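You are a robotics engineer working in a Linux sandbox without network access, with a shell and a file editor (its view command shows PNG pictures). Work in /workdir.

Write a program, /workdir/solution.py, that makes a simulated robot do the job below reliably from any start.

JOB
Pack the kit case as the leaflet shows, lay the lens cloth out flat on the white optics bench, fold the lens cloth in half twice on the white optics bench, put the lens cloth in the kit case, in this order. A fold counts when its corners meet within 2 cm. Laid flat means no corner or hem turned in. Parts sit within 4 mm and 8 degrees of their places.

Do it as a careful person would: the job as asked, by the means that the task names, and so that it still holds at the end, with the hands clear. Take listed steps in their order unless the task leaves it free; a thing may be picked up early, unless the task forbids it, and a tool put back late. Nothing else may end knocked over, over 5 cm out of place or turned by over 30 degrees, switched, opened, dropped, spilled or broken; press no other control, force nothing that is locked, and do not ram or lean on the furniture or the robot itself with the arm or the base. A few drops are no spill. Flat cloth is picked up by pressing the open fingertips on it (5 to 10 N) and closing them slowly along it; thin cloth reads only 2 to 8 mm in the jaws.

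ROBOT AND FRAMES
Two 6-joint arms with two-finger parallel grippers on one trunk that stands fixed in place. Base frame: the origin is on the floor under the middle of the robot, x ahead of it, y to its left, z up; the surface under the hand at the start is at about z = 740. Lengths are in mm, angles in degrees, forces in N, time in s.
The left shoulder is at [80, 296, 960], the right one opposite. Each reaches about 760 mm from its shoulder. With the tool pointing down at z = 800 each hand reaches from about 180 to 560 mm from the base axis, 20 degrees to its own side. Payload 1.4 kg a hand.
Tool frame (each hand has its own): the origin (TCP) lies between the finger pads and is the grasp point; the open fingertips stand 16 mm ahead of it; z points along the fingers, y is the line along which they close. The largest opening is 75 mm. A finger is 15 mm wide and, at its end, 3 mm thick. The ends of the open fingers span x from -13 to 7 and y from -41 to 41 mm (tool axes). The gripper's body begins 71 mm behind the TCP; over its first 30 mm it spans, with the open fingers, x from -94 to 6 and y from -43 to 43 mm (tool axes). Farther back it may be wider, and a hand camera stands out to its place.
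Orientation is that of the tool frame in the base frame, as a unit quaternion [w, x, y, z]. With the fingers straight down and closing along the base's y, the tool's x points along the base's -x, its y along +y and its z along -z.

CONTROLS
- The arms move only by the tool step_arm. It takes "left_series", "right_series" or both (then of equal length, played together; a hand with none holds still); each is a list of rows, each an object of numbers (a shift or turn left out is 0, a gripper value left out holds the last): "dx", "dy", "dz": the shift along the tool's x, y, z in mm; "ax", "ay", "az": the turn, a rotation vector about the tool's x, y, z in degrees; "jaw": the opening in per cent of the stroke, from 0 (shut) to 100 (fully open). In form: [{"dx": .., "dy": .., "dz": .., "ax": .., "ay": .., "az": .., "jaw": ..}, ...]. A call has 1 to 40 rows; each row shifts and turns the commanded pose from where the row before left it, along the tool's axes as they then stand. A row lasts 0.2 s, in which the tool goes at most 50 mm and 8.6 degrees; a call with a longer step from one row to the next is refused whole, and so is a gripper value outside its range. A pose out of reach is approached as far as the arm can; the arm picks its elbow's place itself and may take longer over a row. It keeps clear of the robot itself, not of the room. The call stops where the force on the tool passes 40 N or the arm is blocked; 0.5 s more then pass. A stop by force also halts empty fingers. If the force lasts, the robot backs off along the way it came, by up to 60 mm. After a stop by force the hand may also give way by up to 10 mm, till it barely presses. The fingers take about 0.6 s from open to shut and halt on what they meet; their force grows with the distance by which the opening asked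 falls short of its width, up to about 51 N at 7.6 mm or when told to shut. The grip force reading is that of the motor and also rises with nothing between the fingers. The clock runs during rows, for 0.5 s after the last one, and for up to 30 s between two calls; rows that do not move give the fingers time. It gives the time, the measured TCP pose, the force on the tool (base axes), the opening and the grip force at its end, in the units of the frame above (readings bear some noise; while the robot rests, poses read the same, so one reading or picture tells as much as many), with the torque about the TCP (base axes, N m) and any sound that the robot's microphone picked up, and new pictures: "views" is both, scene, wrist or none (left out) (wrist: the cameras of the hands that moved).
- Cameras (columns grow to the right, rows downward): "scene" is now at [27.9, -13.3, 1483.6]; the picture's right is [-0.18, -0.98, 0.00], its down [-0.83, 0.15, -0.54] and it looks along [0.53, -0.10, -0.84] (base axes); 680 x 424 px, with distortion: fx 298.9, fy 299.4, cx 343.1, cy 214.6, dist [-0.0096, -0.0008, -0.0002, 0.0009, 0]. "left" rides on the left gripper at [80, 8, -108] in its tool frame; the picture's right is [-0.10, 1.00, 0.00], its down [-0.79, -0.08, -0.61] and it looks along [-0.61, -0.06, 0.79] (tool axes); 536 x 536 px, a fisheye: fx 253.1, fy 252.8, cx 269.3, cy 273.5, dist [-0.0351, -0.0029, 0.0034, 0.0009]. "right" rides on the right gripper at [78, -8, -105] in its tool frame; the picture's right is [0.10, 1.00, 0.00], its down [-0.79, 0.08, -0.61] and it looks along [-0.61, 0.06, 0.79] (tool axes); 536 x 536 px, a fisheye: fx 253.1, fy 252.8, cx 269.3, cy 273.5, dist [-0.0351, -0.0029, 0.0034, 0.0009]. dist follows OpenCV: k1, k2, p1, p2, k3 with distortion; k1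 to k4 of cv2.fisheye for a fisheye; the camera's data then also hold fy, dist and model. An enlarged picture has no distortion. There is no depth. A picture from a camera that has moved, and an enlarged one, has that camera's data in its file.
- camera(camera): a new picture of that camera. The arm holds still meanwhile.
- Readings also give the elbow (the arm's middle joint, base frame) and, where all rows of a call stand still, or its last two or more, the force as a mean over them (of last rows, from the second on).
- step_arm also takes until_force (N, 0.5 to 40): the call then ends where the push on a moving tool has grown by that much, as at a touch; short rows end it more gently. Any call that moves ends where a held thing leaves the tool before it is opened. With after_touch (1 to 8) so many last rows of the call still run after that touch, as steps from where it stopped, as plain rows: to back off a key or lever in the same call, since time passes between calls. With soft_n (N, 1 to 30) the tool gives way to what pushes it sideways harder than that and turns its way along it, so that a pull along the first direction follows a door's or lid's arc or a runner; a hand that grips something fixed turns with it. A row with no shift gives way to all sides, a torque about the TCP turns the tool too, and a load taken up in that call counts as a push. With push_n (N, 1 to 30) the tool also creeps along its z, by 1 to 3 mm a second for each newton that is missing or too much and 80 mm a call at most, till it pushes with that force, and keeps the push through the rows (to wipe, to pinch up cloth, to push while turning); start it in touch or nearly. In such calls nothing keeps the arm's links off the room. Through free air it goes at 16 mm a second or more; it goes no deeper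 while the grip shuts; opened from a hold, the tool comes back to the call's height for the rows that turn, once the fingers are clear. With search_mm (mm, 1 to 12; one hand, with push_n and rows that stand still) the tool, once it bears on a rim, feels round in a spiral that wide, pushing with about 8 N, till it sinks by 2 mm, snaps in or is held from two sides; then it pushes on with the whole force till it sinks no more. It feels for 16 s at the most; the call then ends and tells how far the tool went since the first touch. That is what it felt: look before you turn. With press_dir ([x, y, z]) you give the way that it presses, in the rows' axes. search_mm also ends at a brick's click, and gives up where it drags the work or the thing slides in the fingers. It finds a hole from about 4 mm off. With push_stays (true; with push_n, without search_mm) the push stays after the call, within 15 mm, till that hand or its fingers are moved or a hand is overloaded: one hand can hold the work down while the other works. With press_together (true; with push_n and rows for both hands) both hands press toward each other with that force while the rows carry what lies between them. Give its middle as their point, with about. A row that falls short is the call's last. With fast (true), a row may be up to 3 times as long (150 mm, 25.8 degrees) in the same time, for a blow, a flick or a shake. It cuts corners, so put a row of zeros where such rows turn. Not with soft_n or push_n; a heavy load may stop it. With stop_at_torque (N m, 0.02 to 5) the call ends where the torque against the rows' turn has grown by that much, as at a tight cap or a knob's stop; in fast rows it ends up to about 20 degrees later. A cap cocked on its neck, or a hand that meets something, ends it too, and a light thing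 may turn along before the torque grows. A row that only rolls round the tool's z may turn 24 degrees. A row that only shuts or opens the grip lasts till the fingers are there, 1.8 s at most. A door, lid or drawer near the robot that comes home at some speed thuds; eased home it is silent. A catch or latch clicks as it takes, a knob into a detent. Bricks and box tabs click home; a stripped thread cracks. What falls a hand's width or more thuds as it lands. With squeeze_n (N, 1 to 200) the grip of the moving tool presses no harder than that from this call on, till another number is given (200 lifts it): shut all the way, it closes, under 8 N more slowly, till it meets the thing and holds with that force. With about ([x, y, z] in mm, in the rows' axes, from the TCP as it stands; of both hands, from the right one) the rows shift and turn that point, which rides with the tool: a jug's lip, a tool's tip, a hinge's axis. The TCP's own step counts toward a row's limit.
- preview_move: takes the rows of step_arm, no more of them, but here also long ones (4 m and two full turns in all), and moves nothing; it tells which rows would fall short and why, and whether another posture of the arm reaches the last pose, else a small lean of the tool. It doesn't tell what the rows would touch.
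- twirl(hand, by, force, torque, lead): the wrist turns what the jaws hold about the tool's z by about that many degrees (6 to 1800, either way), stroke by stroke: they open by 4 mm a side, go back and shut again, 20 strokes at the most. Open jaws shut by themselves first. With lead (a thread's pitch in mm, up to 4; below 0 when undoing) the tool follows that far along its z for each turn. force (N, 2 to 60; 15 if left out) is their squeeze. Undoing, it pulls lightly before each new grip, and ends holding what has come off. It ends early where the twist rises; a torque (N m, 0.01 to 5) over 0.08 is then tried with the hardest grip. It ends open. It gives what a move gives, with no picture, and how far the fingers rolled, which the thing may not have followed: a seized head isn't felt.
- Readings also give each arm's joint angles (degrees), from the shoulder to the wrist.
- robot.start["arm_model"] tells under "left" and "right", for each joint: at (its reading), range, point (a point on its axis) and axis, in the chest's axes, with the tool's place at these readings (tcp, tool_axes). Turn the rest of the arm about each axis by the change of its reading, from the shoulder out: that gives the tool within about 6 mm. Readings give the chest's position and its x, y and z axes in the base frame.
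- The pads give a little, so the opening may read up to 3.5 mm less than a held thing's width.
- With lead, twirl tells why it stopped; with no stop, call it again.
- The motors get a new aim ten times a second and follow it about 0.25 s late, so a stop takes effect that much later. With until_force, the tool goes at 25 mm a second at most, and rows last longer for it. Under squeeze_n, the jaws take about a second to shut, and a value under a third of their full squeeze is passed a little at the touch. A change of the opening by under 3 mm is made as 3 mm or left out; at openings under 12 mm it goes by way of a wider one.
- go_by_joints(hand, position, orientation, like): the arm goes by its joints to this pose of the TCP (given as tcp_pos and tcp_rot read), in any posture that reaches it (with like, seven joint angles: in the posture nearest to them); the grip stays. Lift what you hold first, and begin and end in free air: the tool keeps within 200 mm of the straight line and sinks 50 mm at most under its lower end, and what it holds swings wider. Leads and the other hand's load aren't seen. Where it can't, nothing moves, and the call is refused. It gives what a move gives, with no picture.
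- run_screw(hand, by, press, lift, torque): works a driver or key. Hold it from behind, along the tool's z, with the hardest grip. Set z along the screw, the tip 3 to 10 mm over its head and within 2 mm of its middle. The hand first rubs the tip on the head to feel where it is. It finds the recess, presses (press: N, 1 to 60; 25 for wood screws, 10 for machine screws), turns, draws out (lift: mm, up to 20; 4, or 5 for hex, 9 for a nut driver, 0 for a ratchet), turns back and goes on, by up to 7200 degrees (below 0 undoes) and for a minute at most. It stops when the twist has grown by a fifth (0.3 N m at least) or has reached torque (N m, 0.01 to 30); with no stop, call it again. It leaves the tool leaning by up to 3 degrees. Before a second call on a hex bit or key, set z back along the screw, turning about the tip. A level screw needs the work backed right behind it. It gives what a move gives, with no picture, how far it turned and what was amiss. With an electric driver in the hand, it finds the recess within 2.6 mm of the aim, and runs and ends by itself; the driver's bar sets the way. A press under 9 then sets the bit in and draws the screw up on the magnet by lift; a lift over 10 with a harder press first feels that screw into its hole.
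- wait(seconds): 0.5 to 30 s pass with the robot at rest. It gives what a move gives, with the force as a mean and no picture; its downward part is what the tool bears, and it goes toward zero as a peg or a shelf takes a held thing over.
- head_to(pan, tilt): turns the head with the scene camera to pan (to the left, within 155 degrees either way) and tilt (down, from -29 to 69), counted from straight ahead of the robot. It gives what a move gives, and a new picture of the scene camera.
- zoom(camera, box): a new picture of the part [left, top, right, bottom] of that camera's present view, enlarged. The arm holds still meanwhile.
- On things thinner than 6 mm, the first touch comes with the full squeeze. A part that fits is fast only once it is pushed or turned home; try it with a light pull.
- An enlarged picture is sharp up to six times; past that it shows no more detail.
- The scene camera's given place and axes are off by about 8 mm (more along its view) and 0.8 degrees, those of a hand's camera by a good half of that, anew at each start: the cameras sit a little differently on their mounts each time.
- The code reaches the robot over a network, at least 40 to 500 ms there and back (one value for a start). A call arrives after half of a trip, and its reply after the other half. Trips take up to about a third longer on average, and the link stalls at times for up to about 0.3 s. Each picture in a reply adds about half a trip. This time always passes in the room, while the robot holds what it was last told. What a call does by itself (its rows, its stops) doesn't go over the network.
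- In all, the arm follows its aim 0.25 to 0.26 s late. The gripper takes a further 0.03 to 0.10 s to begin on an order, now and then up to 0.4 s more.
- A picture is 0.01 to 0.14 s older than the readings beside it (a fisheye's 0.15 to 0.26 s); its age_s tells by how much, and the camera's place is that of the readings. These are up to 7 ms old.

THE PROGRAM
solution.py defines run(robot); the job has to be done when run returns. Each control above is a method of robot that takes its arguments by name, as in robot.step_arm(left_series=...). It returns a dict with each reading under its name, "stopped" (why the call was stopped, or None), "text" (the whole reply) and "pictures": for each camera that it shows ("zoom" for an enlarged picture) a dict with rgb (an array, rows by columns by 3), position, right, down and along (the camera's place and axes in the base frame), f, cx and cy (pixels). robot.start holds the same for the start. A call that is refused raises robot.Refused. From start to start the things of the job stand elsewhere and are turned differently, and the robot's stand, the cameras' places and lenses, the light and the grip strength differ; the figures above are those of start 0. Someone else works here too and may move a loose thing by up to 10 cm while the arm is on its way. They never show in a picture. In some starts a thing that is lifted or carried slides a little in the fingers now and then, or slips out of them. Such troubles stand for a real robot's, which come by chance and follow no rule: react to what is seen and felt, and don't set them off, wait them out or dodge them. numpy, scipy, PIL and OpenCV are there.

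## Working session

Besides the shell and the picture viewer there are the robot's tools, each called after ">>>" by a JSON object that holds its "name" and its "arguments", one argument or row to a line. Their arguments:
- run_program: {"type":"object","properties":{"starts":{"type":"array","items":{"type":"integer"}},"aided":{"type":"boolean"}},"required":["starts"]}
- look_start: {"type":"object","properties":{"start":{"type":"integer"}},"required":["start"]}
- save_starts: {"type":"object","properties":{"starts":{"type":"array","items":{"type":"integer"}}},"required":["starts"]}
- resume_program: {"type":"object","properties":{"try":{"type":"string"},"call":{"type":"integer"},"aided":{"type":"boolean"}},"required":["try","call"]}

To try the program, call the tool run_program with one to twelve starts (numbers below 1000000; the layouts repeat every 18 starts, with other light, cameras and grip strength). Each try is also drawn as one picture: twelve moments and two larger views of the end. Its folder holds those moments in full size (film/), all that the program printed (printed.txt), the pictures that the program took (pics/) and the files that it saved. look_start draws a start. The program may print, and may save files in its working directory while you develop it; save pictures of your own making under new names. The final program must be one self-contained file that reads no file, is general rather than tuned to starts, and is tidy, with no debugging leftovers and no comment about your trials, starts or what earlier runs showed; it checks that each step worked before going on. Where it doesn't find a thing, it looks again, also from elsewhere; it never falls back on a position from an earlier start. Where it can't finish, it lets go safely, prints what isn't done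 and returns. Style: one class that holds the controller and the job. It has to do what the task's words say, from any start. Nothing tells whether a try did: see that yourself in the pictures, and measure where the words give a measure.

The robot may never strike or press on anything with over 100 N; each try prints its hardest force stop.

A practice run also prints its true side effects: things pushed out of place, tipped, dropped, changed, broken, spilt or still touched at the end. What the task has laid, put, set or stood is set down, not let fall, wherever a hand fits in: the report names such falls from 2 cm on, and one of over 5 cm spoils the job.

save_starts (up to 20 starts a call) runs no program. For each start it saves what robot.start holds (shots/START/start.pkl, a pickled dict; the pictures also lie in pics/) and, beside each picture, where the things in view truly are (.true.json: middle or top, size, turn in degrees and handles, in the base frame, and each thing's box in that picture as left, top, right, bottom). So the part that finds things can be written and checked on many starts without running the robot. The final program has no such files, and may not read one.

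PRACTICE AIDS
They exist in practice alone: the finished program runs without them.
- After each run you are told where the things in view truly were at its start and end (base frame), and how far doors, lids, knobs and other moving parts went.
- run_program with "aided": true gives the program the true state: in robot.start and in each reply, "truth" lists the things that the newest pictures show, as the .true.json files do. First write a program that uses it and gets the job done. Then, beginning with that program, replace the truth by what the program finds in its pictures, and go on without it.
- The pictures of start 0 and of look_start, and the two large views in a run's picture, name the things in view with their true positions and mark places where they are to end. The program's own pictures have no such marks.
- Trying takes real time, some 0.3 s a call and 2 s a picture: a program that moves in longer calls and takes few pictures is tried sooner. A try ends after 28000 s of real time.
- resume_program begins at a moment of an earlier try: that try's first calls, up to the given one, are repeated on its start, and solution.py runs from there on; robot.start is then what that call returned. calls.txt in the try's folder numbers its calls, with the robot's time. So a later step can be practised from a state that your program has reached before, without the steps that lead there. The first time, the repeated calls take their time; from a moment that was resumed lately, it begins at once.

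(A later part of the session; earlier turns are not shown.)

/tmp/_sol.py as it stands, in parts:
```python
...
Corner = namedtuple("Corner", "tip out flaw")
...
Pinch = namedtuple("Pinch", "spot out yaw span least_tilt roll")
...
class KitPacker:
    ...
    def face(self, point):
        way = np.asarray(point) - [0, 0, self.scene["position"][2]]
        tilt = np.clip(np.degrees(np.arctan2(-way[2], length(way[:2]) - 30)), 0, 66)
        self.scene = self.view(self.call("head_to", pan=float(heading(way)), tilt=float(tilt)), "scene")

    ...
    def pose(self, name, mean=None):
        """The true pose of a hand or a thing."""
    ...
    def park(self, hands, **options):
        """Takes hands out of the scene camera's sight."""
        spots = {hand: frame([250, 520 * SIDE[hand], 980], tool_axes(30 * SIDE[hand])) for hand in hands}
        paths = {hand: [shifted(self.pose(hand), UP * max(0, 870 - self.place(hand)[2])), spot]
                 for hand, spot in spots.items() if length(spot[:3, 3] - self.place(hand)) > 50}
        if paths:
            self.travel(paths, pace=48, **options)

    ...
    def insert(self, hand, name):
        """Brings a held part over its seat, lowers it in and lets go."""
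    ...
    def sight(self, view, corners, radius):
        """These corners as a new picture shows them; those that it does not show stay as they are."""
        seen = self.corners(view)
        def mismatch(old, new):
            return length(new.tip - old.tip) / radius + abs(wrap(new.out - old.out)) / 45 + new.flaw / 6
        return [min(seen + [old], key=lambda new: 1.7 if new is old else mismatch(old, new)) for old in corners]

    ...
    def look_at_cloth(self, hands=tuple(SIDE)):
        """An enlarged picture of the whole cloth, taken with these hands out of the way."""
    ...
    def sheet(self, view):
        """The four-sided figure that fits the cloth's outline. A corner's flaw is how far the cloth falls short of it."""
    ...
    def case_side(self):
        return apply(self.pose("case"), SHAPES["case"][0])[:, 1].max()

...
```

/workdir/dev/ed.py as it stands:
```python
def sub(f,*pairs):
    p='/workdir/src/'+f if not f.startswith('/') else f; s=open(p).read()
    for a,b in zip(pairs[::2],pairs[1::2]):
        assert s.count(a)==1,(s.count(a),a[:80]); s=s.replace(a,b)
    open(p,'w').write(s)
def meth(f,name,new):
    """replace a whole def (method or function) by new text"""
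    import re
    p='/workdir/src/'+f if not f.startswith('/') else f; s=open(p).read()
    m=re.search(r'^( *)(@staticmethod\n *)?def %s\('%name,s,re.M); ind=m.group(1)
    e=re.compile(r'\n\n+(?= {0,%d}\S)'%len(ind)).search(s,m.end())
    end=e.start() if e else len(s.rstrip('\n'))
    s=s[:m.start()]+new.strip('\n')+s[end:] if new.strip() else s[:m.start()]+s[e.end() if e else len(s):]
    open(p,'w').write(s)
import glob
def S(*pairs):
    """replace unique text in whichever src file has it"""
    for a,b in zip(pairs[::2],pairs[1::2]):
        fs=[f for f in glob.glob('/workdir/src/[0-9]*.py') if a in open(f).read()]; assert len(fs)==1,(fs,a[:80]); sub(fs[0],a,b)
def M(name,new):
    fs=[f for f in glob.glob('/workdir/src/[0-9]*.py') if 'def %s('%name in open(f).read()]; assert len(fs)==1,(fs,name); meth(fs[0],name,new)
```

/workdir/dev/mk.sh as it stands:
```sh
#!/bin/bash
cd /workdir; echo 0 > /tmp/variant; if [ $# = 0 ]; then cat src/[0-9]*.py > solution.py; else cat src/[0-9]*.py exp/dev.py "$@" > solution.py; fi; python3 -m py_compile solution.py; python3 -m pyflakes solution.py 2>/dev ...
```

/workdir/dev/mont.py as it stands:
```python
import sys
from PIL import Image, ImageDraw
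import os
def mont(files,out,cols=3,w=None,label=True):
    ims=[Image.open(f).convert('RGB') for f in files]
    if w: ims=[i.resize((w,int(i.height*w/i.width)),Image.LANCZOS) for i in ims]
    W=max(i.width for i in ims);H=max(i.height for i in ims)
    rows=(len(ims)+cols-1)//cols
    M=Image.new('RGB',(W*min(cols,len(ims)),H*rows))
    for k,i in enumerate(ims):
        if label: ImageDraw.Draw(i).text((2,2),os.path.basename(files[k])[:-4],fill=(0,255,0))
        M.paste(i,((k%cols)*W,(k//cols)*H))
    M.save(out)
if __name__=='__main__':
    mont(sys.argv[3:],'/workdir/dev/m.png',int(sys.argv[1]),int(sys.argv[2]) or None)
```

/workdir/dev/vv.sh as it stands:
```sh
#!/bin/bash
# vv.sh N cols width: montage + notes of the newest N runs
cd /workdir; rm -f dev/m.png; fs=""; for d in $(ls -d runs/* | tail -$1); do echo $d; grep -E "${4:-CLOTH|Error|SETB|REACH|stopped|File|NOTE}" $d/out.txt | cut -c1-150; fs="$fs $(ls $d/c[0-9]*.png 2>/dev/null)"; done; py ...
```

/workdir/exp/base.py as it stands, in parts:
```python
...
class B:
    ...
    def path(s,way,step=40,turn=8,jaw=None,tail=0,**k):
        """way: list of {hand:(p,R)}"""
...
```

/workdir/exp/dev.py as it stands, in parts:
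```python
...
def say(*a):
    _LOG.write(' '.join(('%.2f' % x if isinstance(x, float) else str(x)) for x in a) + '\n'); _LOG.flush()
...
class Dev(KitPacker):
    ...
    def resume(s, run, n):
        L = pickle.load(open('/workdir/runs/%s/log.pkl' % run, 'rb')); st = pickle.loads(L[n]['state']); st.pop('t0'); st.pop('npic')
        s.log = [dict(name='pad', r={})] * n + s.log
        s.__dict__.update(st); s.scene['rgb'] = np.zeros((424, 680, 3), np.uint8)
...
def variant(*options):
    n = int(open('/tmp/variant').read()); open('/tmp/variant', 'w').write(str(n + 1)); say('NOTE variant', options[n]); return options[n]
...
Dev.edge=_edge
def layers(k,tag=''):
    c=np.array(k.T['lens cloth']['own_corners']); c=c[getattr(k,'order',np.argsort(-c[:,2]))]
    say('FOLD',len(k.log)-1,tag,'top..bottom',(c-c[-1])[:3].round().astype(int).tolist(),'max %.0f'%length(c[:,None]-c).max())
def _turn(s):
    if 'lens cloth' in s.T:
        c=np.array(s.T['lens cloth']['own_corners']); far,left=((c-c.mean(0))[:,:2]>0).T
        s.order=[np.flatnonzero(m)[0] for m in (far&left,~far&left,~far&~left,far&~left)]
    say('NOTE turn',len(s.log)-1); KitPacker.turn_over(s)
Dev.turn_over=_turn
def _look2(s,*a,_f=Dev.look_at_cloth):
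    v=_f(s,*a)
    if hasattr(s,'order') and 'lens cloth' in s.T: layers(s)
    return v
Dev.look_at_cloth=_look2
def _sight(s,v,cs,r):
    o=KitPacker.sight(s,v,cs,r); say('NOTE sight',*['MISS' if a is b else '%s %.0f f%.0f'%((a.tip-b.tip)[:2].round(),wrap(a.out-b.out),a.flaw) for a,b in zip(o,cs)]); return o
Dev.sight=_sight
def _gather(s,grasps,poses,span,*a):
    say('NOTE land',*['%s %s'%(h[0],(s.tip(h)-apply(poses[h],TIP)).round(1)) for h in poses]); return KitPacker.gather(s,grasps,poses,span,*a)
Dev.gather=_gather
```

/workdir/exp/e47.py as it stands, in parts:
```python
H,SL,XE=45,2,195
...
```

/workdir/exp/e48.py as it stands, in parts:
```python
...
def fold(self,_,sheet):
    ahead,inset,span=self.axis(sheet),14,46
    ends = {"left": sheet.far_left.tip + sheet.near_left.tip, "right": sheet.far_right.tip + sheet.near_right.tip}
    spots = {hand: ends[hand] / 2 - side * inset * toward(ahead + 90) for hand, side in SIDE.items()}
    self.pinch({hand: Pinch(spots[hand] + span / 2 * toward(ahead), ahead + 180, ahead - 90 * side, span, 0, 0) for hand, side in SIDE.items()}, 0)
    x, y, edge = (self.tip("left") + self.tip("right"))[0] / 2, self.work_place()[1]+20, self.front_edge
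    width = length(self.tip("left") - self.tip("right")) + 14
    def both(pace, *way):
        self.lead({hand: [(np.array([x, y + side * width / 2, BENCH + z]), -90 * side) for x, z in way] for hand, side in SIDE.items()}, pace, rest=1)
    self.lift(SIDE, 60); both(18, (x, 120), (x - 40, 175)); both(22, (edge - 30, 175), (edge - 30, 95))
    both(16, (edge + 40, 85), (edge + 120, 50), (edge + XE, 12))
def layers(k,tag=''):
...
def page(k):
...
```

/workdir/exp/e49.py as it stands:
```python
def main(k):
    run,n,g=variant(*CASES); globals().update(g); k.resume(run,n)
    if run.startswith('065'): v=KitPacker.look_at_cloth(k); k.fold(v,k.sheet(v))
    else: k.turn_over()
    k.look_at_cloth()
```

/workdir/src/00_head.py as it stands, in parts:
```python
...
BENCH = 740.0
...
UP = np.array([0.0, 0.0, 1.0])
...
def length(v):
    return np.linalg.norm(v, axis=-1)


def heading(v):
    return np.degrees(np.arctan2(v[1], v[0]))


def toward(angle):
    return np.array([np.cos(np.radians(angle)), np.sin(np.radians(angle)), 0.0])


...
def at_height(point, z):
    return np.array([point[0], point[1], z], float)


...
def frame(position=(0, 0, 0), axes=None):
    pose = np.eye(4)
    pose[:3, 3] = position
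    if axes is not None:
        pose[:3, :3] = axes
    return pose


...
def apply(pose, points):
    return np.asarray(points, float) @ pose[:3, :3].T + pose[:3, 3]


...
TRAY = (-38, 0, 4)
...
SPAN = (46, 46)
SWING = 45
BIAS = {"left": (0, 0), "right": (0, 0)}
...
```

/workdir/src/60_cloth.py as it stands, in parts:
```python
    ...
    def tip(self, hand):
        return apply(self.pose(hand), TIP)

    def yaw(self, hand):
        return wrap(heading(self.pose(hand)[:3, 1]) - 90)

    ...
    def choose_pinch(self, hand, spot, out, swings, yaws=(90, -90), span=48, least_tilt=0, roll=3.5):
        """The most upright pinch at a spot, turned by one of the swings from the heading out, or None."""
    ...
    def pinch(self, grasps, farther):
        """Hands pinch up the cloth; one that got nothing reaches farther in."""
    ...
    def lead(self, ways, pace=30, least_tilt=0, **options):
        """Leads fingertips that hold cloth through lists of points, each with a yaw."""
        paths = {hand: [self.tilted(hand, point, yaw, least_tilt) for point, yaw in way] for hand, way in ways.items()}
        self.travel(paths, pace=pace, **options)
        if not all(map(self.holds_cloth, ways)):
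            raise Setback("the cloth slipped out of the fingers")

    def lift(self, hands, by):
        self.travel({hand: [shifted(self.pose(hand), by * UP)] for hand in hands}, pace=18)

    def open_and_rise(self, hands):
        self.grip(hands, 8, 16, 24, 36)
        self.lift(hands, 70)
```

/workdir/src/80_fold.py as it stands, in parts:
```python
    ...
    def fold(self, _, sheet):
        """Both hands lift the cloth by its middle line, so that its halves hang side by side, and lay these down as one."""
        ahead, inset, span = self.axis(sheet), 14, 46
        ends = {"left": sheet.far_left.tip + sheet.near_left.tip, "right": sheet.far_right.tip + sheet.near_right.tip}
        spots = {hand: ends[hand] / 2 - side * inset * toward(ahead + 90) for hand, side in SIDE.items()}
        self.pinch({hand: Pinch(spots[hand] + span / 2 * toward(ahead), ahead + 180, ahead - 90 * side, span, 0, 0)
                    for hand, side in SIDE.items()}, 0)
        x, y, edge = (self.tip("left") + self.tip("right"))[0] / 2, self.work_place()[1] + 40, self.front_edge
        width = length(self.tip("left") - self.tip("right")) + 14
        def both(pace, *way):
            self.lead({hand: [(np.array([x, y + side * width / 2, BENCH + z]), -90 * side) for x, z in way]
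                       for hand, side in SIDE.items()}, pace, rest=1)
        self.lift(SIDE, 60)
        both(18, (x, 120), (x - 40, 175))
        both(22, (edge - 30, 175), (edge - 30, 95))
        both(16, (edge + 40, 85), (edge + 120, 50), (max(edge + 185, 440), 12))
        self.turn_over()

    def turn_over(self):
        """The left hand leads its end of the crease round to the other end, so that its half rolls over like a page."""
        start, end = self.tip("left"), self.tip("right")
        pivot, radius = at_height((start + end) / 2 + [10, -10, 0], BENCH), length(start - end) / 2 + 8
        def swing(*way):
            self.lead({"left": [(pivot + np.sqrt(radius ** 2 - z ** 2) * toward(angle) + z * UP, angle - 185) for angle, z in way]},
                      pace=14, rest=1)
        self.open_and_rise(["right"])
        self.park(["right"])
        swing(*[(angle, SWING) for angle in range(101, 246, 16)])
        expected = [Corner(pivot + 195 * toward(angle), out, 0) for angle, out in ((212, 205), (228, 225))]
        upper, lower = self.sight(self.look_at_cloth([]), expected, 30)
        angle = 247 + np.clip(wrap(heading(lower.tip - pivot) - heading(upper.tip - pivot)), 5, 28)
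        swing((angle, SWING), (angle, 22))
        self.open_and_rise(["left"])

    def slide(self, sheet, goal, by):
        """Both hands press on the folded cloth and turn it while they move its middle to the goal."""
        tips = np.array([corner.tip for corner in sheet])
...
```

View /workdir/dev/m.png

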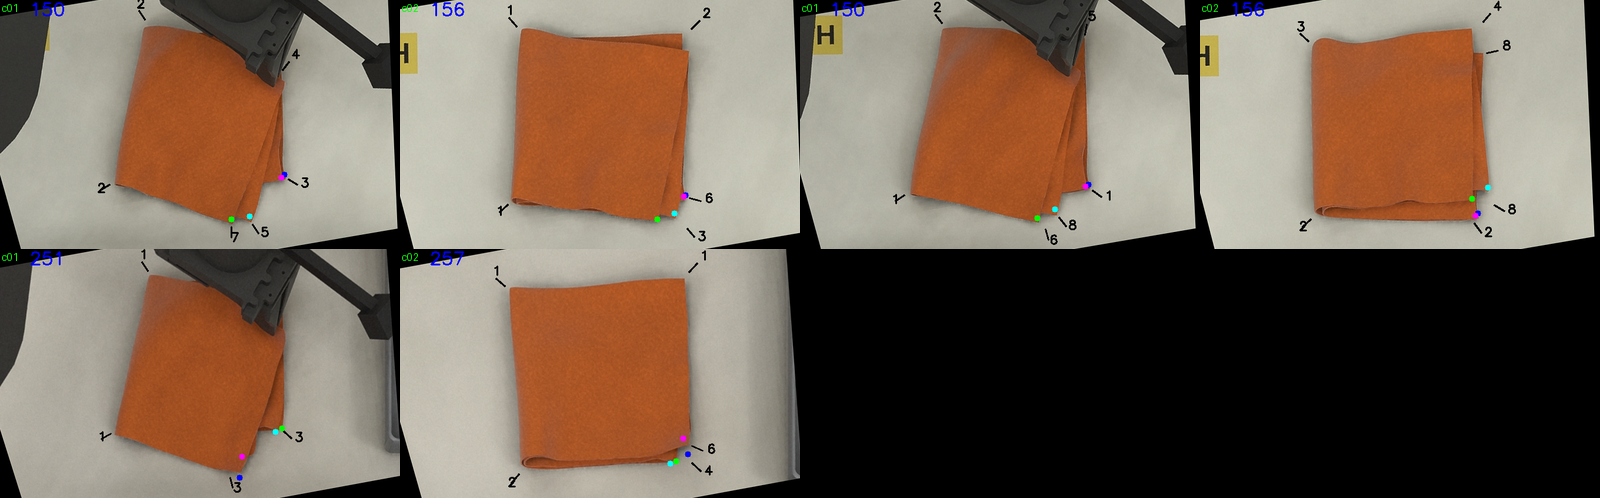

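```bash
cd /workdir; cat > exp/e50.py <<'E'
DEP,SP=28,48
def main(k):
    run,n,g=variant(*CASES); globals().update(g); k.resume(run,n)
    v=KitPacker.look_at_cloth(k); sh=k.sheet(v); O=sh.far_left; layers(k,'start')
    k.pinch({'left':k.choose_pinch('left',O.tip-DEP*toward(O.out),O.out,(0,),(-90,),SP)},8)
    t=k.tip('left'); yaw=k.yaw('left')
    def go(tag,*way):
        k.lead({'left':[(t+s*toward(O.out)+z*UP,yaw) for s,z in way]},14,rest=2); k.cl(tag,t+[-70,-70,60],190); layers(k,tag)
    go('up5',(0,5)); go('up60',(0,60)); go('up140',(-30,140)); go('hang',(-80,200),(-80,235))
    go('down',(-80,205),(-30,170)); go('laid',(20,110),(55,50),(70,12))
    k.open_and_rise(['left']); k.look_at_cloth()
E
cat > exp/c.py <<'E'
CASES=[('118_start2',156,{})]
E
dev/mk.sh exp/e50.py exp/c.py
```

```text
(no output)
```

>>> {"name": "resume_program", "arguments": {
  "try": "118_start2",
  "call": 156,
  "aided": true
}}

```text
start 2: the program ran to its end; ended at 442 s after 24 calls; force stops 0; side effects: none; picture: runs/122_start2/film.png
truly, at the start (base frame, mm): vision camera middle [576.0, -184.0, 765.0], turned -124.0 degrees; camera lens middle [466.0, -75.0, 765.0], turned 121.0 degrees; dust cap middle [387.0, -229.0, 748.0], turned 40.0 degrees; lens cap middle [566.0, -73.0, 748.0], turned -89.0 degrees; lens cloth middle [431.0, 240.0, 763.0], its own corners [[408.0, 292.0, 741.0], [462.0, 242.0, 741.0], [488.0, 109.0, 741.0], [409.0, 245.0, 786.0]], 20% lying open; white optics bench top [555.0, -80.0, 740.0], turned -90.0 degrees; kit case top [410.0, -405.0, 744.0], turned -90.0 degrees; kit case middle [448.0, -405.0, 757.0], turned -90.0 degrees
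truly, at the end (base frame, mm): vision camera middle [556.0, -351.0, 769.0], turned -180.0 degrees; camera lens middle [556.0, -458.0, 769.0], turned 76.0 degrees; dust cap middle [556.0, -351.0, 798.0], turned 26.0 degrees; lens cap middle [556.0, -458.0, 796.0], turned -134.0 degrees; lens cloth middle [461.0, 103.0, 758.0], its own corners [[407.0, 81.0, 741.0], [387.0, 66.0, 741.0], [384.0, 81.0, 741.0], [385.0, 81.0, 743.0]], 21% lying open; white optics bench top [555.0, -80.0, 740.0], turned -90.0 degrees; kit case top [410.0, -405.0, 744.0], turned -90.0 degrees; kit case middle [448.0, -405.0, 757.0], turned -90.0 degrees
```

```bash
cd /workdir; dev/vv.sh 1 4 400 "NOTE (pinch|turn)|FOLD|Error|SETB|REACH|File"
```

```text
runs/122_start2
FOLD 158 start top..bottom [[-21, 25, 5], [-16, 10, -2], [-1, 2, 0]] max 33
NOTE pinch 163 l [475  94 743] yaw -47 tilt 4 op 2.3
FOLD 165 up5 top..bottom [[-21, 24, 6], [-16, 9, -1], [-1, 2, 1]] max 32
FOLD 167 up60 top..bottom [[-21, 23, 6], [-16, 9, -1], [-2, 2, 1]] max 32
FOLD 169 up140 top..bottom [[-26, 16, 4], [-17, 2, 0], [-2, 1, 1]] max 31
FOLD 171 hang top..bottom [[-18, -14, -3], [-15, -11, -3], [-5, -5, -7]] max 23
FOLD 173 down top..bottom [[-19, -13, 0], [-17, -5, 0], [-21, -1, 0]] max 23
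FOLD 175 laid top..bottom [[-21, -15, 0], [-23, 1, 0], [-23, 0, 2]] max 26
FOLD 180  top..bottom [[-20, -15, 0], [-23, 0, 0], [-22, 0, 2]] max 25
```

View /workdir/dev/m.png

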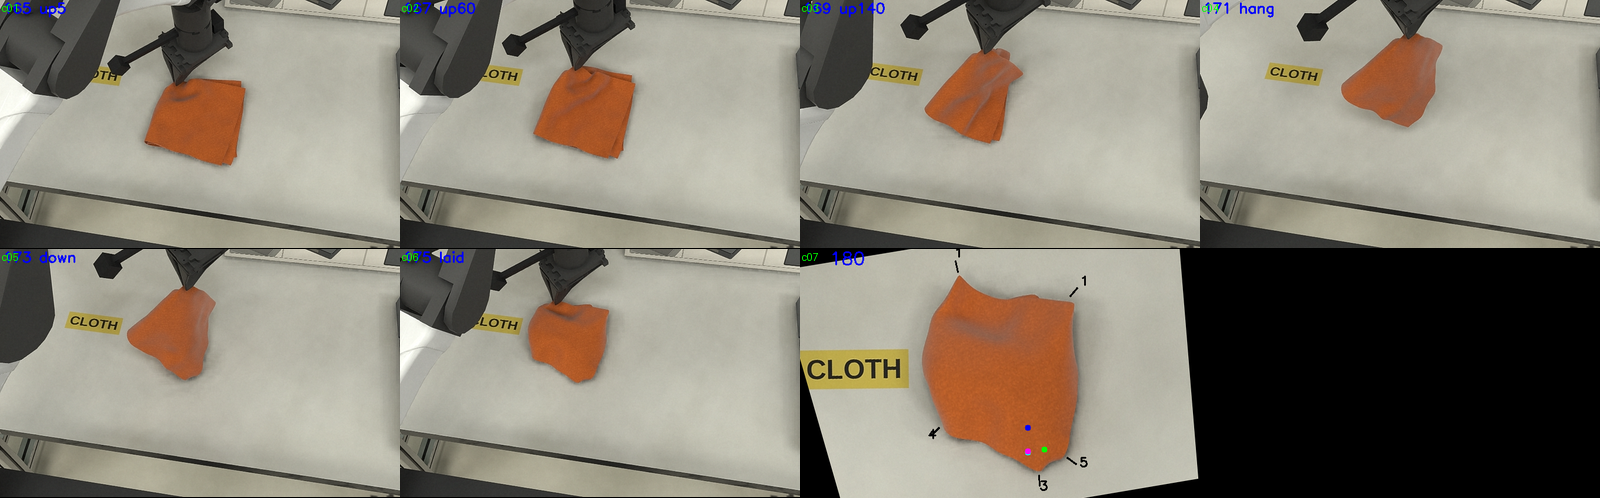

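```bash
cd /workdir
cat > exp/e51.py <<'E'
WAY=[(245,70),(249,70),(253,70),(257,70),(261,70),(265,70),(272,60),(268,35),(264,35),(260,35),(256,35),(252,35)]
def main(k):
    run,n,g=variant(*CASES); globals().update(g); k.resume(run,n)
    start, end = k.tip("left"), k.tip("right")
    pivot, radius = at_height((start + end) / 2 + [10, -10, 0], BENCH), length(start - end) / 2 + 8
    def swing(*way):
        k.lead({"left": [(pivot + np.sqrt(radius ** 2 - z ** 2) * toward(angle) + z * UP, angle - 185) for angle, z in way]}, pace=14, rest=1)
    k.open_and_rise(["right"]); k.park(["right"]); k.face(pivot-[60,60,0])
    swing(*[(angle, 45) for angle in range(101, 214, 16)])
    if not hasattr(k,'order'): k.order=[1,2,3,0]
    for w in WAY:
        swing(w); c=k.cl('%d %d'%w,pivot-[60,70,0],100)[k.order]; d=c-c[3]
        say('FOLD',w,c[3,:2].round(),'t',((d[:3,0]-d[:3,1])/1.414).round(),'rho',(-(d[:3,0]+d[:3,1])/1.414).round(),'z',d[:3,2],'pair %.0f max %.0f'%(length(c[0]-c[1]),length(c[:,None]-c).max()))
E
cat > exp/c.py <<'E'
CASES=[('113_start2',144,{}),('121_start0',245,{})]
E
dev/mk.sh exp/e51.py exp/c.py
```

```text
(no output)
```

>>> {"name": "resume_program", "arguments": {
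  "try": "113_start2",
  "call": 144,
  "aided": true
}}

```text
start 2: the program ran to its end; ended at 408 s after 29 calls; force stops 0; side effects: lens cloth is still touched; picture: runs/123_start2/film.png
truly, at the start (base frame, mm): vision camera middle [576.0, -184.0, 765.0], turned -124.0 degrees; camera lens middle [466.0, -75.0, 765.0], turned 121.0 degrees; dust cap middle [387.0, -229.0, 748.0], turned 40.0 degrees; lens cap middle [566.0, -73.0, 748.0], turned -89.0 degrees; lens cloth middle [431.0, 240.0, 763.0], its own corners [[408.0, 292.0, 741.0], [462.0, 242.0, 741.0], [488.0, 109.0, 741.0], [409.0, 245.0, 786.0]], 20% lying open; white optics bench top [555.0, -80.0, 740.0], turned -90.0 degrees; kit case top [410.0, -405.0, 744.0], turned -90.0 degrees; kit case middle [448.0, -405.0, 757.0], turned -90.0 degrees
truly, at the end (base frame, mm): vision camera middle [556.0, -351.0, 769.0], turned -180.0 degrees; camera lens middle [556.0, -458.0, 769.0], turned 76.0 degrees; dust cap middle [556.0, -351.0, 798.0], turned 26.0 degrees; lens cap middle [556.0, -458.0, 796.0], turned -134.0 degrees; lens cloth middle [399.0, 29.0, 748.0], its own corners [[324.0, -35.0, 745.0], [361.0, -48.0, 749.0], [371.0, -59.0, 741.0], [322.0, -32.0, 749.0]], 26% lying open; white optics bench top [555.0, -80.0, 740.0], turned -90.0 degrees; kit case top [410.0, -405.0, 744.0], turned -90.0 degrees; kit case middle [448.0, -405.0, 757.0], turned -90.0 degrees; leaflet middle [758.0, -183.0, 873.0], turned -89.0 degrees
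```

```bash
cd /workdir; dev/vv.sh 1 4 400 "NOTE (pinch|turn)|FOLD|Error|SETB|REACH|File"
```

```text
runs/123_start2
FOLD (245, 70) [334. -29.] t [-47. -32.  -4.] rho [-13.  -6.  -1.] z [ 2. -4.  3.] pair 18 max 49
FOLD (249, 70) [334. -29.] t [-34. -18.  -3.] rho [-11.  -5.  -0.] z [ 5. -1.  0.] pair 18 max 36
FOLD (253, 70) [334. -29.] t [-21.  -4.  -3.] rho [-12.  -7.  -0.] z [7. 1. 0.] pair 18 max 25
FOLD (257, 70) [334. -29.] t [-5. 12. -4.] rho [-13.  -9.   1.] z [8. 1. 0.] pair 19 max 19
FOLD (261, 70) [334. -29.] t [11. 26. -3.] rho [-15. -12.  -0.] z [ 5. -3.  2.] pair 18 max 32
FOLD (265, 70) [334. -29.] t [12. 27. -3.] rho [-15. -13.  -0.] z [ 5. -3.  2.] pair 17 max 33
FOLD (272, 60) [334. -29.] t [35. 50. -3.] rho [-19. -18.  -1.] z [ 4. -4.  4.] pair 18 max 56
FOLD (268, 35) [334. -29.] t [35. 51. -4.] rho [-18. -17.  -1.] z [ 4. -4.  4.] pair 18 max 57
FOLD (264, 35) [334. -29.] t [35. 51. -4.] rho [-18. -17.  -1.] z [ 4. -4.  4.] pair 18 max 57
FOLD (260, 35) [334. -29.] t [35. 51. -4.] rho [-18. -17.  -1.] z [ 4. -4.  4.] pair 18 max 57
FOLD (256, 35) [334. -29.] t [35. 51. -4.] rho [-18. -17.  -1.] z [ 4. -4.  4.] pair 18 max 57
FOLD (252, 35) [334. -29.] t [35. 50. -4.] rho [-17. -16.  -1.] z [ 4. -4.  4.] pair 17 max 57
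```

View /workdir/dev/m.png

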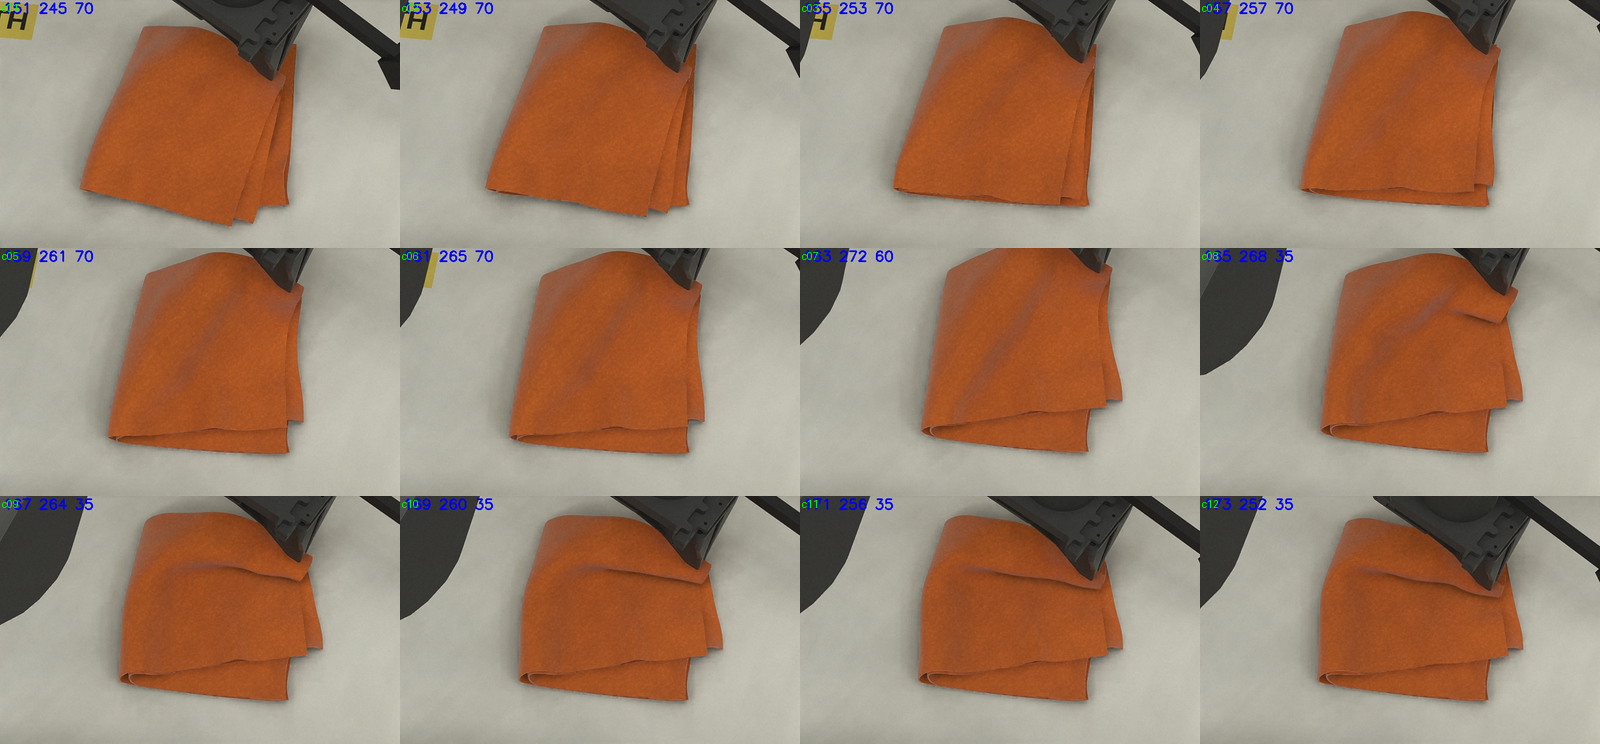

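```bash
cd /workdir
python3 - <<'E'
import sys; sys.path.insert(0,'dev')
from ed import *
S('(max(edge + 185, 440), 12))','(edge + XE, 12))','SWING = 45','SWING, XE, RAD = 65, 150, 6')
M('turn_over','''
    def turn_over(self):
        """The left hand leads its end of the crease round to the other end, so that its half rolls over like a page."""
        start, end = self.tip("left"), self.tip("right")
        pivot, half = at_height((start + end) / 2 + [10, -10, 0], BENCH), length(start - end) / 2
        def swing(*way):
            self.lead({"left": [(pivot + (half + out) * toward(angle) + z * UP, angle - 185) for angle, out, z in way]},
                      pace=14, rest=1)
        self.open_and_rise(["right"])
        self.park(["right"])
        swing(*[(angle, 0, 45) for angle in range(101, 214, 16)], (228, RAD / 2 - 4, 55), (243, RAD - 8, SWING))
        expected = [Corner(pivot + 190 * toward(angle), out, 0) for angle, out in ((214, 210), (228, 225))]
        upper, lower = self.sight(self.look_at_cloth([]), expected, 30)
        angle = 243 + np.clip((lower.tip - upper.tip) @ toward(-50) + 7, 15, 90) / 3.7
        swing((angle, RAD - 8, SWING))
        swing((angle + 3, RAD - 4, 45), (angle + 5, RAD, 25))
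        self.open_and_rise(["left"])
''')
p='exp/dev.py'; s=open(p).read()
a=s.index('def layers('); b=s.index('def _look2(')
s=s[:a]+'''def layers(k,tag=''):
    c=np.array(k.T['lens cloth']['own_corners']); c=c[getattr(k,'order',np.argsort(-c[:,2]))]
    out=heading(c[3]-k.T['lens cloth']['centre']) if tag!='lead' else 225; d=(c-c[3])[:3]; I=lambda v:v.round().astype(int).tolist()
    say('FOLD',len(k.log)-1,tag,I(c[3,:2]),'t',I(d@toward(out+90)),'rho',I(d@toward(out)),'z',I(d[:,2]),'pair %.0f max %.0f'%(length(c[0]-c[1]),length(c[:,None]-c).max()))
def _fold(s,v,sh):
    if 'lens cloth' in s.T:
        c=np.array(s.T['lens cloth']['own_corners']); far,left=((c-c.mean(0))[:,:2]>0).T
        try: s.order=[np.flatnonzero(m)[0] for m in (far&left,~far&left,~far&~left,far&~left)]; say('NOTE fold',len(s.log)-1,'z',c[s.order,2]-740)
        except IndexError: pass
    KitPacker.fold(s,v,sh)
Dev.fold=_fold
def _turn(s):
    if 'lens cloth' in s.T and hasattr(s,'order'):
        c=np.array(s.T['lens cloth']['own_corners'])[s.order]; say('FOLD1',len(s.log)-1,'inner-outer L',c[1]-c[0],'R',c[2]-c[3],'hem-edge %.0f'%(c[3,0]-s.front_edge))
    s.turning=1
    try: KitPacker.turn_over(s)
    finally: s.turning=0
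Dev.turn_over=_turn
def _lead(s,*a,**k):
    KitPacker.lead(s,*a,**k)
    if getattr(s,'turning',0) and 'lens cloth' in s.T: layers(s,'lead')
Dev.lead=_lead
'''+s[b:]
s=s.replace("if hasattr(s,'order') and 'lens cloth' in s.T: layers(s)","if hasattr(s,'order') and 'lens cloth' in s.T and not getattr(s,'turning',0) and s.T['lens cloth']['lies_open']<.35: layers(s)")
open(p,'w').write(s)
E
cat > exp/c.py <<'E'
CASES=[('065_start12',161,{}),('065_start0',234,{}),('065_start2',133,{})]
E
dev/mk.sh exp/e49.py exp/c.py
```

```text
(no output)
```

>>> {"name": "resume_program", "arguments": {
  "try": "065_start12",
  "call": 161,
  "aided": true
}}

```text
start 12: the program ran to its end; ended at 386 s after 24 calls; force stops 0; side effects: none; picture: runs/124_start12/film.png
truly, at the start (base frame, mm): vision camera middle [489.0, -26.0, 765.0], turned -128.0 degrees; camera lens middle [555.0, -95.0, 765.0], turned 78.0 degrees; dust cap middle [390.0, -163.0, 748.0], turned 20.0 degrees; lens cap middle [545.0, -181.0, 748.0], turned -34.0 degrees; lens cloth middle [534.0, 214.0, 762.0], its own corners [[513.0, 278.0, 741.0], [562.0, 211.0, 741.0], [588.0, 81.0, 741.0], [501.0, 222.0, 774.0]], 21% lying open; white optics bench top [605.0, -30.0, 740.0], turned -90.0 degrees; kit case top [460.0, -355.0, 744.0], turned -90.0 degrees; kit case middle [498.0, -355.0, 757.0], turned -90.0 degrees
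truly, at the end (base frame, mm): vision camera middle [606.0, -301.0, 769.0], turned 180.0 degrees; camera lens middle [608.0, -409.0, 769.0], turned 51.0 degrees; dust cap middle [606.0, -301.0, 799.0], turned 7.0 degrees; lens cap middle [608.0, -409.0, 797.0], turned -62.0 degrees; lens cloth middle [398.0, 59.0, 745.0], its own corners [[332.0, -14.0, 741.0], [330.0, -10.0, 743.0], [330.0, -15.0, 748.0], [322.0, 6.0, 745.0]], 25% lying open; white optics bench top [605.0, -30.0, 740.0], turned -90.0 degrees; kit case top [460.0, -355.0, 744.0], turned -90.0 degrees; kit case middle [498.0, -355.0, 757.0], turned -90.0 degrees
```

>>> {"name": "resume_program", "arguments": {
  "try": "065_start0",
  "call": 234,
  "aided": true
}}

```text
start 0: the program ran to its end; ended at 588 s after 24 calls; force stops 0; side effects: none; picture: runs/125_start0/film.png
truly, at the start (base frame, mm): vision camera middle [560.0, 79.0, 765.0], turned -160.0 degrees; camera lens middle [351.0, 141.0, 765.0], turned 131.0 degrees; dust cap middle [464.0, 131.0, 748.0], turned 33.0 degrees; lens cap middle [443.0, -41.0, 748.0], turned -111.0 degrees; lens cloth middle [498.0, 399.0, 759.0], its own corners [[455.0, 454.0, 741.0], [518.0, 403.0, 741.0], [588.0, 308.0, 741.0], [580.0, 405.0, 742.0]], 20% lying open; white optics bench top [555.0, 120.0, 740.0], turned -90.0 degrees; kit case top [410.0, -205.0, 744.0], turned -90.0 degrees; kit case middle [448.0, -205.0, 757.0], turned -90.0 degrees; leaflet middle [717.0, 151.0, 873.0], turned -95.0 degrees
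truly, at the end (base frame, mm): vision camera middle [556.0, -152.0, 769.0], turned 179.0 degrees; camera lens middle [558.0, -259.0, 769.0], turned 71.0 degrees; dust cap middle [556.0, -152.0, 798.0], turned 3.0 degrees; lens cap middle [558.0, -259.0, 796.0], turned -171.0 degrees; lens cloth middle [353.0, 65.0, 745.0], its own corners [[268.0, 14.0, 759.0], [297.0, -9.0, 741.0], [295.0, -5.0, 742.0], [276.0, 15.0, 752.0]], 28% lying open; white optics bench top [555.0, 120.0, 740.0], turned -90.0 degrees; kit case top [410.0, -205.0, 744.0], turned -90.0 degrees
```

>>> {"name": "resume_program", "arguments": {
  "try": "065_start2",
  "call": 133,
  "aided": true
}}

```text
start 2: the program ran to its end; ended at 397 s after 24 calls; force stops 0; side effects: none; picture: runs/126_start2/film.png
truly, at the start (base frame, mm): vision camera middle [576.0, -184.0, 765.0], turned -124.0 degrees; camera lens middle [466.0, -75.0, 765.0], turned 121.0 degrees; dust cap middle [387.0, -229.0, 748.0], turned 40.0 degrees; lens cap middle [566.0, -73.0, 748.0], turned -89.0 degrees; lens cloth middle [431.0, 240.0, 763.0], its own corners [[408.0, 292.0, 741.0], [462.0, 242.0, 741.0], [488.0, 109.0, 741.0], [409.0, 245.0, 786.0]], 20% lying open; white optics bench top [555.0, -80.0, 740.0], turned -90.0 degrees; kit case top [410.0, -405.0, 744.0], turned -90.0 degrees; kit case middle [448.0, -405.0, 757.0], turned -90.0 degrees
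truly, at the end (base frame, mm): vision camera middle [556.0, -351.0, 769.0], turned -180.0 degrees; camera lens middle [556.0, -458.0, 769.0], turned 76.0 degrees; dust cap middle [556.0, -351.0, 798.0], turned 26.0 degrees; lens cap middle [556.0, -458.0, 796.0], turned -134.0 degrees; lens cloth middle [350.0, 54.0, 745.0], its own corners [[281.0, -16.0, 745.0], [281.0, -11.0, 751.0], [289.0, -23.0, 741.0], [279.0, -14.0, 745.0]], 26% lying open; white optics bench top [555.0, -80.0, 740.0], turned -90.0 degrees; kit case top [410.0, -405.0, 744.0], turned -90.0 degrees; kit case middle [448.0, -405.0, 757.0], turned -90.0 degrees; small carriage middle [395.0, 860.0, 767.0], turned -98.0 degrees
```

```bash
cd /workdir; dev/vv.sh 3 4 400 "NOTE (sight|fold)|FOLD|Error|SETB|REACH|File"
```

```text
runs/124_start12
NOTE fold 163 z [3. 1. 1. 1.]
FOLD1 172 inner-outer L [0. 5. 0.] R [-4.  6.  1.] hem-edge 24
FOLD 176 lead [333, -13] t [-64, -43, -5] rho [-13, 2, -1] z [1, 2, 1] pair 25 max 65
NOTE sight [-1. -9.] 12 f2 [-0. -2.] 11 f2
FOLD 179 lead [334, -14] t [-22, -1, -4] rho [-8, 2, -1] z [4, 6, 2] pair 23 max 24
FOLD 180 lead [332, -14] t [-21, -1, -4] rho [-7, 2, -1] z [4, 7, 2] pair 23 max 23
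FOLD 185  [332, -14] t [-21, -1, -4] rho [-8, 2, -2] z [4, 7, 2] pair 23 max 23
runs/125_start0
NOTE fold 236 z [9. 1. 1. 2.]
FOLD1 245 inner-outer L [ 3. -8.  2.] R [-2.  7.  1.] hem-edge 30
FOLD 249 lead [281, 2] t [-49, -40, -6] rho [4, -3, -3] z [11, 6, 1] pair 12 max 50
NOTE sight MISS [1. 8.] 6 f3
FOLD 252 lead [297, -9] t [-37, -30, -6] rho [4, -2, -4] z [16, 11, 1] pair 10 max 41
FOLD 253 lead [297, -9] t [-37, -33, -4] rho [4, -3, -1] z [18, 11, 1] pair 11 max 42
FOLD 258  [297, -9] t [-37, -31, -4] rho [-1, -6, -2] z [18, 11, 1] pair 11 max 41
runs/126_start2
NOTE fold 135 z [ 1. 13.  9.  1.]
FOLD1 144 inner-outer L [-1. -4. 12.] R [-2.  4.  6.] hem-edge 23
FOLD 148 lead [281, -15] t [-59, -42, -4] rho [-6, 3, -1] z [0, -4, 4] pair 19 max 60
NOTE sight MISS [1. 0.] 16 f3
FOLD 151 lead [282, -16] t [-3, 12, -3] rho [-4, -1, 0] z [6, -3, 1] pair 18 max 18
FOLD 152 lead [281, -16] t [-4, 11, -3] rho [-4, -1, 0] z [5, -4, 0] pair 17 max 17
FOLD 157  [281, -16] t [-4, 11, -3] rho [-4, -1, 0] z [6, -4, 0] pair 18 max 18
```

View /workdir/dev/m.png

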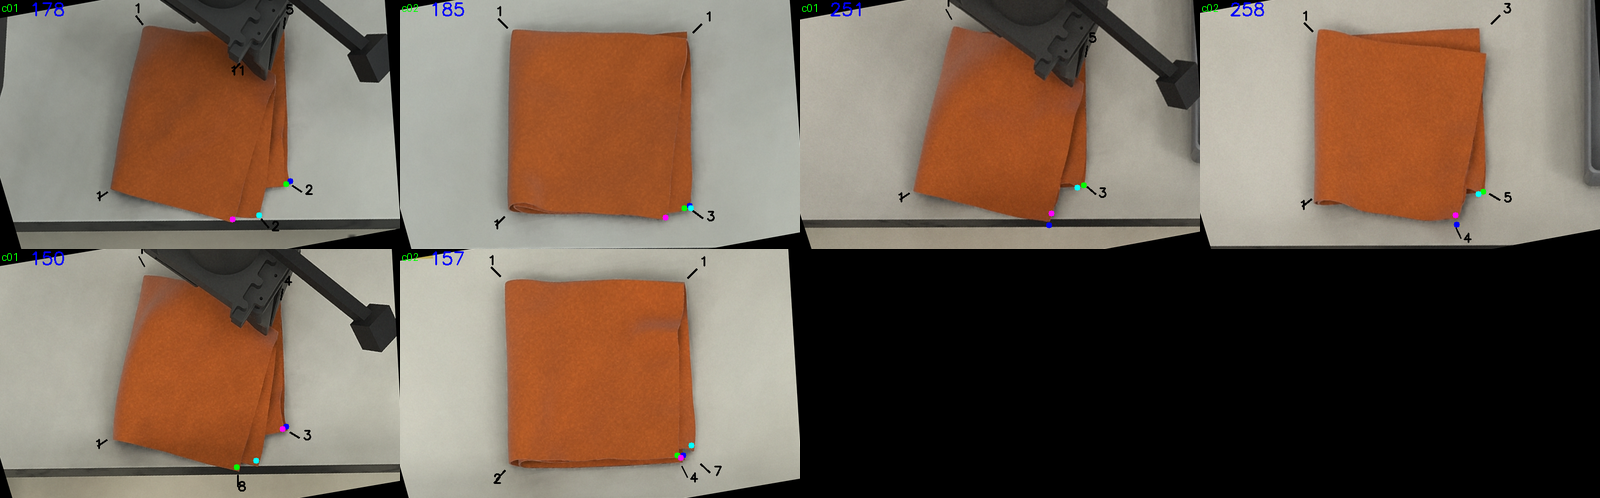

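```bash
cd /workdir; python3 - <<'E'
import sys; sys.path.insert(0,'dev')
from ed import *
S('''        self.pinch({hand: Pinch(spots[hand] + span / 2 * toward(ahead), ahead + 180, ahead - 90 * side, span, 0, 0)''',
'''        skew = ahead + PHI
        self.pinch({hand: Pinch(spots[hand] + span / 2 * toward(skew), skew + 180, skew - 90 * side, span, 0, 0)''','SWING, XE, RAD = 65, 150, 6','SWING, XE, RAD, PHI = 65, 165, 6, -12')
E
cat > exp/e52.py <<'E'
MODE,BY,DEP='',0,25
def main(k):
    run,n,g=variant(*CASES); globals().update(g); k.resume(run,n)
    v=KitPacker.look_at_cloth(k); sh=k.sheet(v)
    if run.startswith('065'): k.fold(v,sh); k.look_at_cloth(); return
    tray=k.pose('case')@frame(TRAY); ahead=heading(tray[:3,0])
    if BY:
        k.slide(sh,np.array([tray[0,3],max(k.case_side()+170,0),BENCH]),1.06*BY); v=k.look_at_cloth(); sh=k.sheet(v)
    if MODE=='O':
        O=min(sh,key=lambda c:c.tip[1]); g=k.choose_pinch('right',O.tip-28*toward(O.out),O.out,(0,12,-12),(90,),48)
        way=[(0,240,22),(0,185,40),(0,150,75),(0,80,85),(0,40,80),(-10,0,65),(-35,-35,45),(-62,-62,18)]; yaws=[0,0,0,0,0,-10,-25,-40]
    else:
        out=heading(sh.far_right.tip-sh.near_right.tip)-90; g=k.choose_pinch('right',(sh.far_right.tip+sh.near_right.tip)/2-DEP*toward(out),out,(0,12,-12),(90,),45)
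        way=[(0, y, z) for y, z in ((240, 22), (165, 32), (130, 58), (80, 58), (40, 51), (-10, 41), (-55, 18))]; yaws=[0]*7
    k.pinch({'right':g},8); layers(k,'pinched')
    k.lift(['right'],12); k.cl('up',k.tip('right')+[0,70,0],130); layers(k,'up')
    for i,(p,yaw) in enumerate(zip(way,yaws)):
        k.lead({'right':[(apply(tray,p),ahead+yaw)]},18); layers(k,str(p))
        if i in (3,4,5): k.cl(str(p),k.tip('right')+[0,70,0],130)
    k.open_and_rise(['right']); k.look_at_cloth()
E
cat > exp/c.py <<'E'
CASES=[('065_start12',161,{}),('126_start2',157,dict(BY=-90))]
E
dev/mk.sh exp/e52.py exp/c.py
```

```text
(no output)
```

>>> {"name": "resume_program", "arguments": {
  "try": "065_start12",
  "call": 161,
  "aided": true
}}

```text
start 12: the program ran to its end; ended at 391 s after 24 calls; force stops 0; side effects: none; picture: runs/127_start12/film.png
truly, at the start (base frame, mm): vision camera middle [489.0, -26.0, 765.0], turned -128.0 degrees; camera lens middle [555.0, -95.0, 765.0], turned 78.0 degrees; dust cap middle [390.0, -163.0, 748.0], turned 20.0 degrees; lens cap middle [545.0, -181.0, 748.0], turned -34.0 degrees; lens cloth middle [534.0, 214.0, 762.0], its own corners [[513.0, 278.0, 741.0], [562.0, 211.0, 741.0], [588.0, 81.0, 741.0], [501.0, 222.0, 774.0]], 21% lying open; white optics bench top [605.0, -30.0, 740.0], turned -90.0 degrees; kit case top [460.0, -355.0, 744.0], turned -90.0 degrees; kit case middle [498.0, -355.0, 757.0], turned -90.0 degrees
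truly, at the end (base frame, mm): vision camera middle [606.0, -301.0, 769.0], turned 180.0 degrees; camera lens middle [608.0, -409.0, 769.0], turned 51.0 degrees; dust cap middle [606.0, -301.0, 799.0], turned 7.0 degrees; lens cap middle [608.0, -409.0, 797.0], turned -62.0 degrees; lens cloth middle [411.0, 58.0, 744.0], its own corners [[344.0, -10.0, 741.0], [343.0, -9.0, 743.0], [340.0, -13.0, 748.0], [331.0, 4.0, 744.0]], 27% lying open; white optics bench top [605.0, -30.0, 740.0], turned -90.0 degrees; kit case top [460.0, -355.0, 744.0], turned -90.0 degrees; kit case middle [498.0, -355.0, 757.0], turned -90.0 degrees
```

>>> {"name": "resume_program", "arguments": {
  "try": "126_start2",
  "call": 157,
  "aided": true
}}

```text
start 2: the program ran to its end; ended at 458 s after 32 calls; force stops 0; side effects: none; picture: runs/128_start2/film.png
truly, at the start (base frame, mm): vision camera middle [576.0, -184.0, 765.0], turned -124.0 degrees; camera lens middle [466.0, -75.0, 765.0], turned 121.0 degrees; dust cap middle [387.0, -229.0, 748.0], turned 40.0 degrees; lens cap middle [566.0, -73.0, 748.0], turned -89.0 degrees; lens cloth middle [431.0, 240.0, 763.0], its own corners [[408.0, 292.0, 741.0], [462.0, 242.0, 741.0], [488.0, 109.0, 741.0], [409.0, 245.0, 786.0]], 20% lying open; white optics bench top [555.0, -80.0, 740.0], turned -90.0 degrees; kit case top [410.0, -405.0, 744.0], turned -90.0 degrees; kit case middle [448.0, -405.0, 757.0], turned -90.0 degrees
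truly, at the end (base frame, mm): vision camera middle [556.0, -351.0, 769.0], turned -180.0 degrees; camera lens middle [556.0, -458.0, 769.0], turned 76.0 degrees; dust cap middle [556.0, -351.0, 798.0], turned 26.0 degrees; lens cap middle [556.0, -458.0, 796.0], turned -134.0 degrees; lens cloth middle [410.0, -331.0, 752.0], its own corners [[337.0, -197.0, 741.0], [342.0, -469.0, 749.0], [361.0, -474.0, 745.0], [327.0, -208.0, 741.0]], 47% lying open; white optics bench top [555.0, -80.0, 740.0], turned -90.0 degrees; kit case top [410.0, -405.0, 744.0], turned -90.0 degrees; kit case middle [448.0, -405.0, 757.0], turned -90.0 degrees; small carriage middle [395.0, 860.0, 767.0], turned -98.0 degrees
```

```bash
cd /workdir; dev/vv.sh 2 4 400 "NOTE (sight|fold|pinch)|FOLD|Error|SETB|Setb|REACH|File"
```

```text
runs/127_start12
NOTE fold 163 z [3. 1. 1. 1.]
NOTE pinch 168 l [479 224 742] yaw -97 tilt 0 op 2.0 r [511 -35 745] yaw 83 tilt 16 op 2.0
FOLD1 172 inner-outer L [1. 1. 1.] R [-1.  2.  1.] hem-edge 37
FOLD 176 lead [345, -9] t [-57, -40, -1] rho [-9, 0, -1] z [0, 4, 2] pair 20 max 58
NOTE sight [ 1. -5.] 14 f4 [-4.  2.] 9 f3
FOLD 179 lead [346, -10] t [-18, 1, -1] rho [-1, 4, -1] z [3, 6, 2] pair 20 max 20
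FOLD 180 lead [344, -10] t [-19, -1, -1] rho [-1, 5, 0] z [3, 7, 2] pair 20 max 20
FOLD 185  [344, -10] t [-19, -1, -1] rho [-1, 5, 0] z [3, 7, 2] pair 20 max 20
runs/128_start2
FOLD 167  [303, -3] t [-6, 11, -2] rho [1, 0, 0] z [4, -4, 0] pair 19 max 19
NOTE pinch 172 r [365 -37 745] yaw -42 tilt 3 op 3.2
FOLD 172 pinched [298, -11] t [-3, 25, -1] rho [-2, -9, -1] z [15, 7, 4] pair 30 max 30
FOLD 174 up [299, -10] t [-5, 18, -2] rho [1, -6, -1] z [11, 14, 5] pair 25 max 25
FOLD 175 (0, 240, 22) [299, -18] t [120, 119, 0] rho [-98, -120, -1] z [14, 18, 4] pair 22 max 170
FOLD 176 (0, 165, 32) [303, -20] t [125, 113, 1] rho [-205, -218, -2] z [23, 31, 2] pair 20 max 247
FOLD 177 (0, 130, 58) [306, -36] t [115, 101, 3] rho [-231, -241, -1] z [45, 53, 1] pair 19 max 267
FOLD 178 (0, 80, 58) [316, -70] t [113, 101, 13] rho [-225, -244, -5] z [60, 60, 0] pair 22 max 271
FOLD 180 (0, 40, 51) [332, -96] t [118, 103, 14] rho [-249, -262, -5] z [48, 54, 0] pair 21 max 286
FOLD 182 (0, -10, 41) [334, -144] t [120, 105, 15] rho [-250, -262, -5] z [38, 43, 0] pair 20 max 285
FOLD 184 (0, -55, 18) [337, -196] t [124, 110, 14] rho [-240, -252, -6] z [16, 21, 0] pair 20 max 276
```

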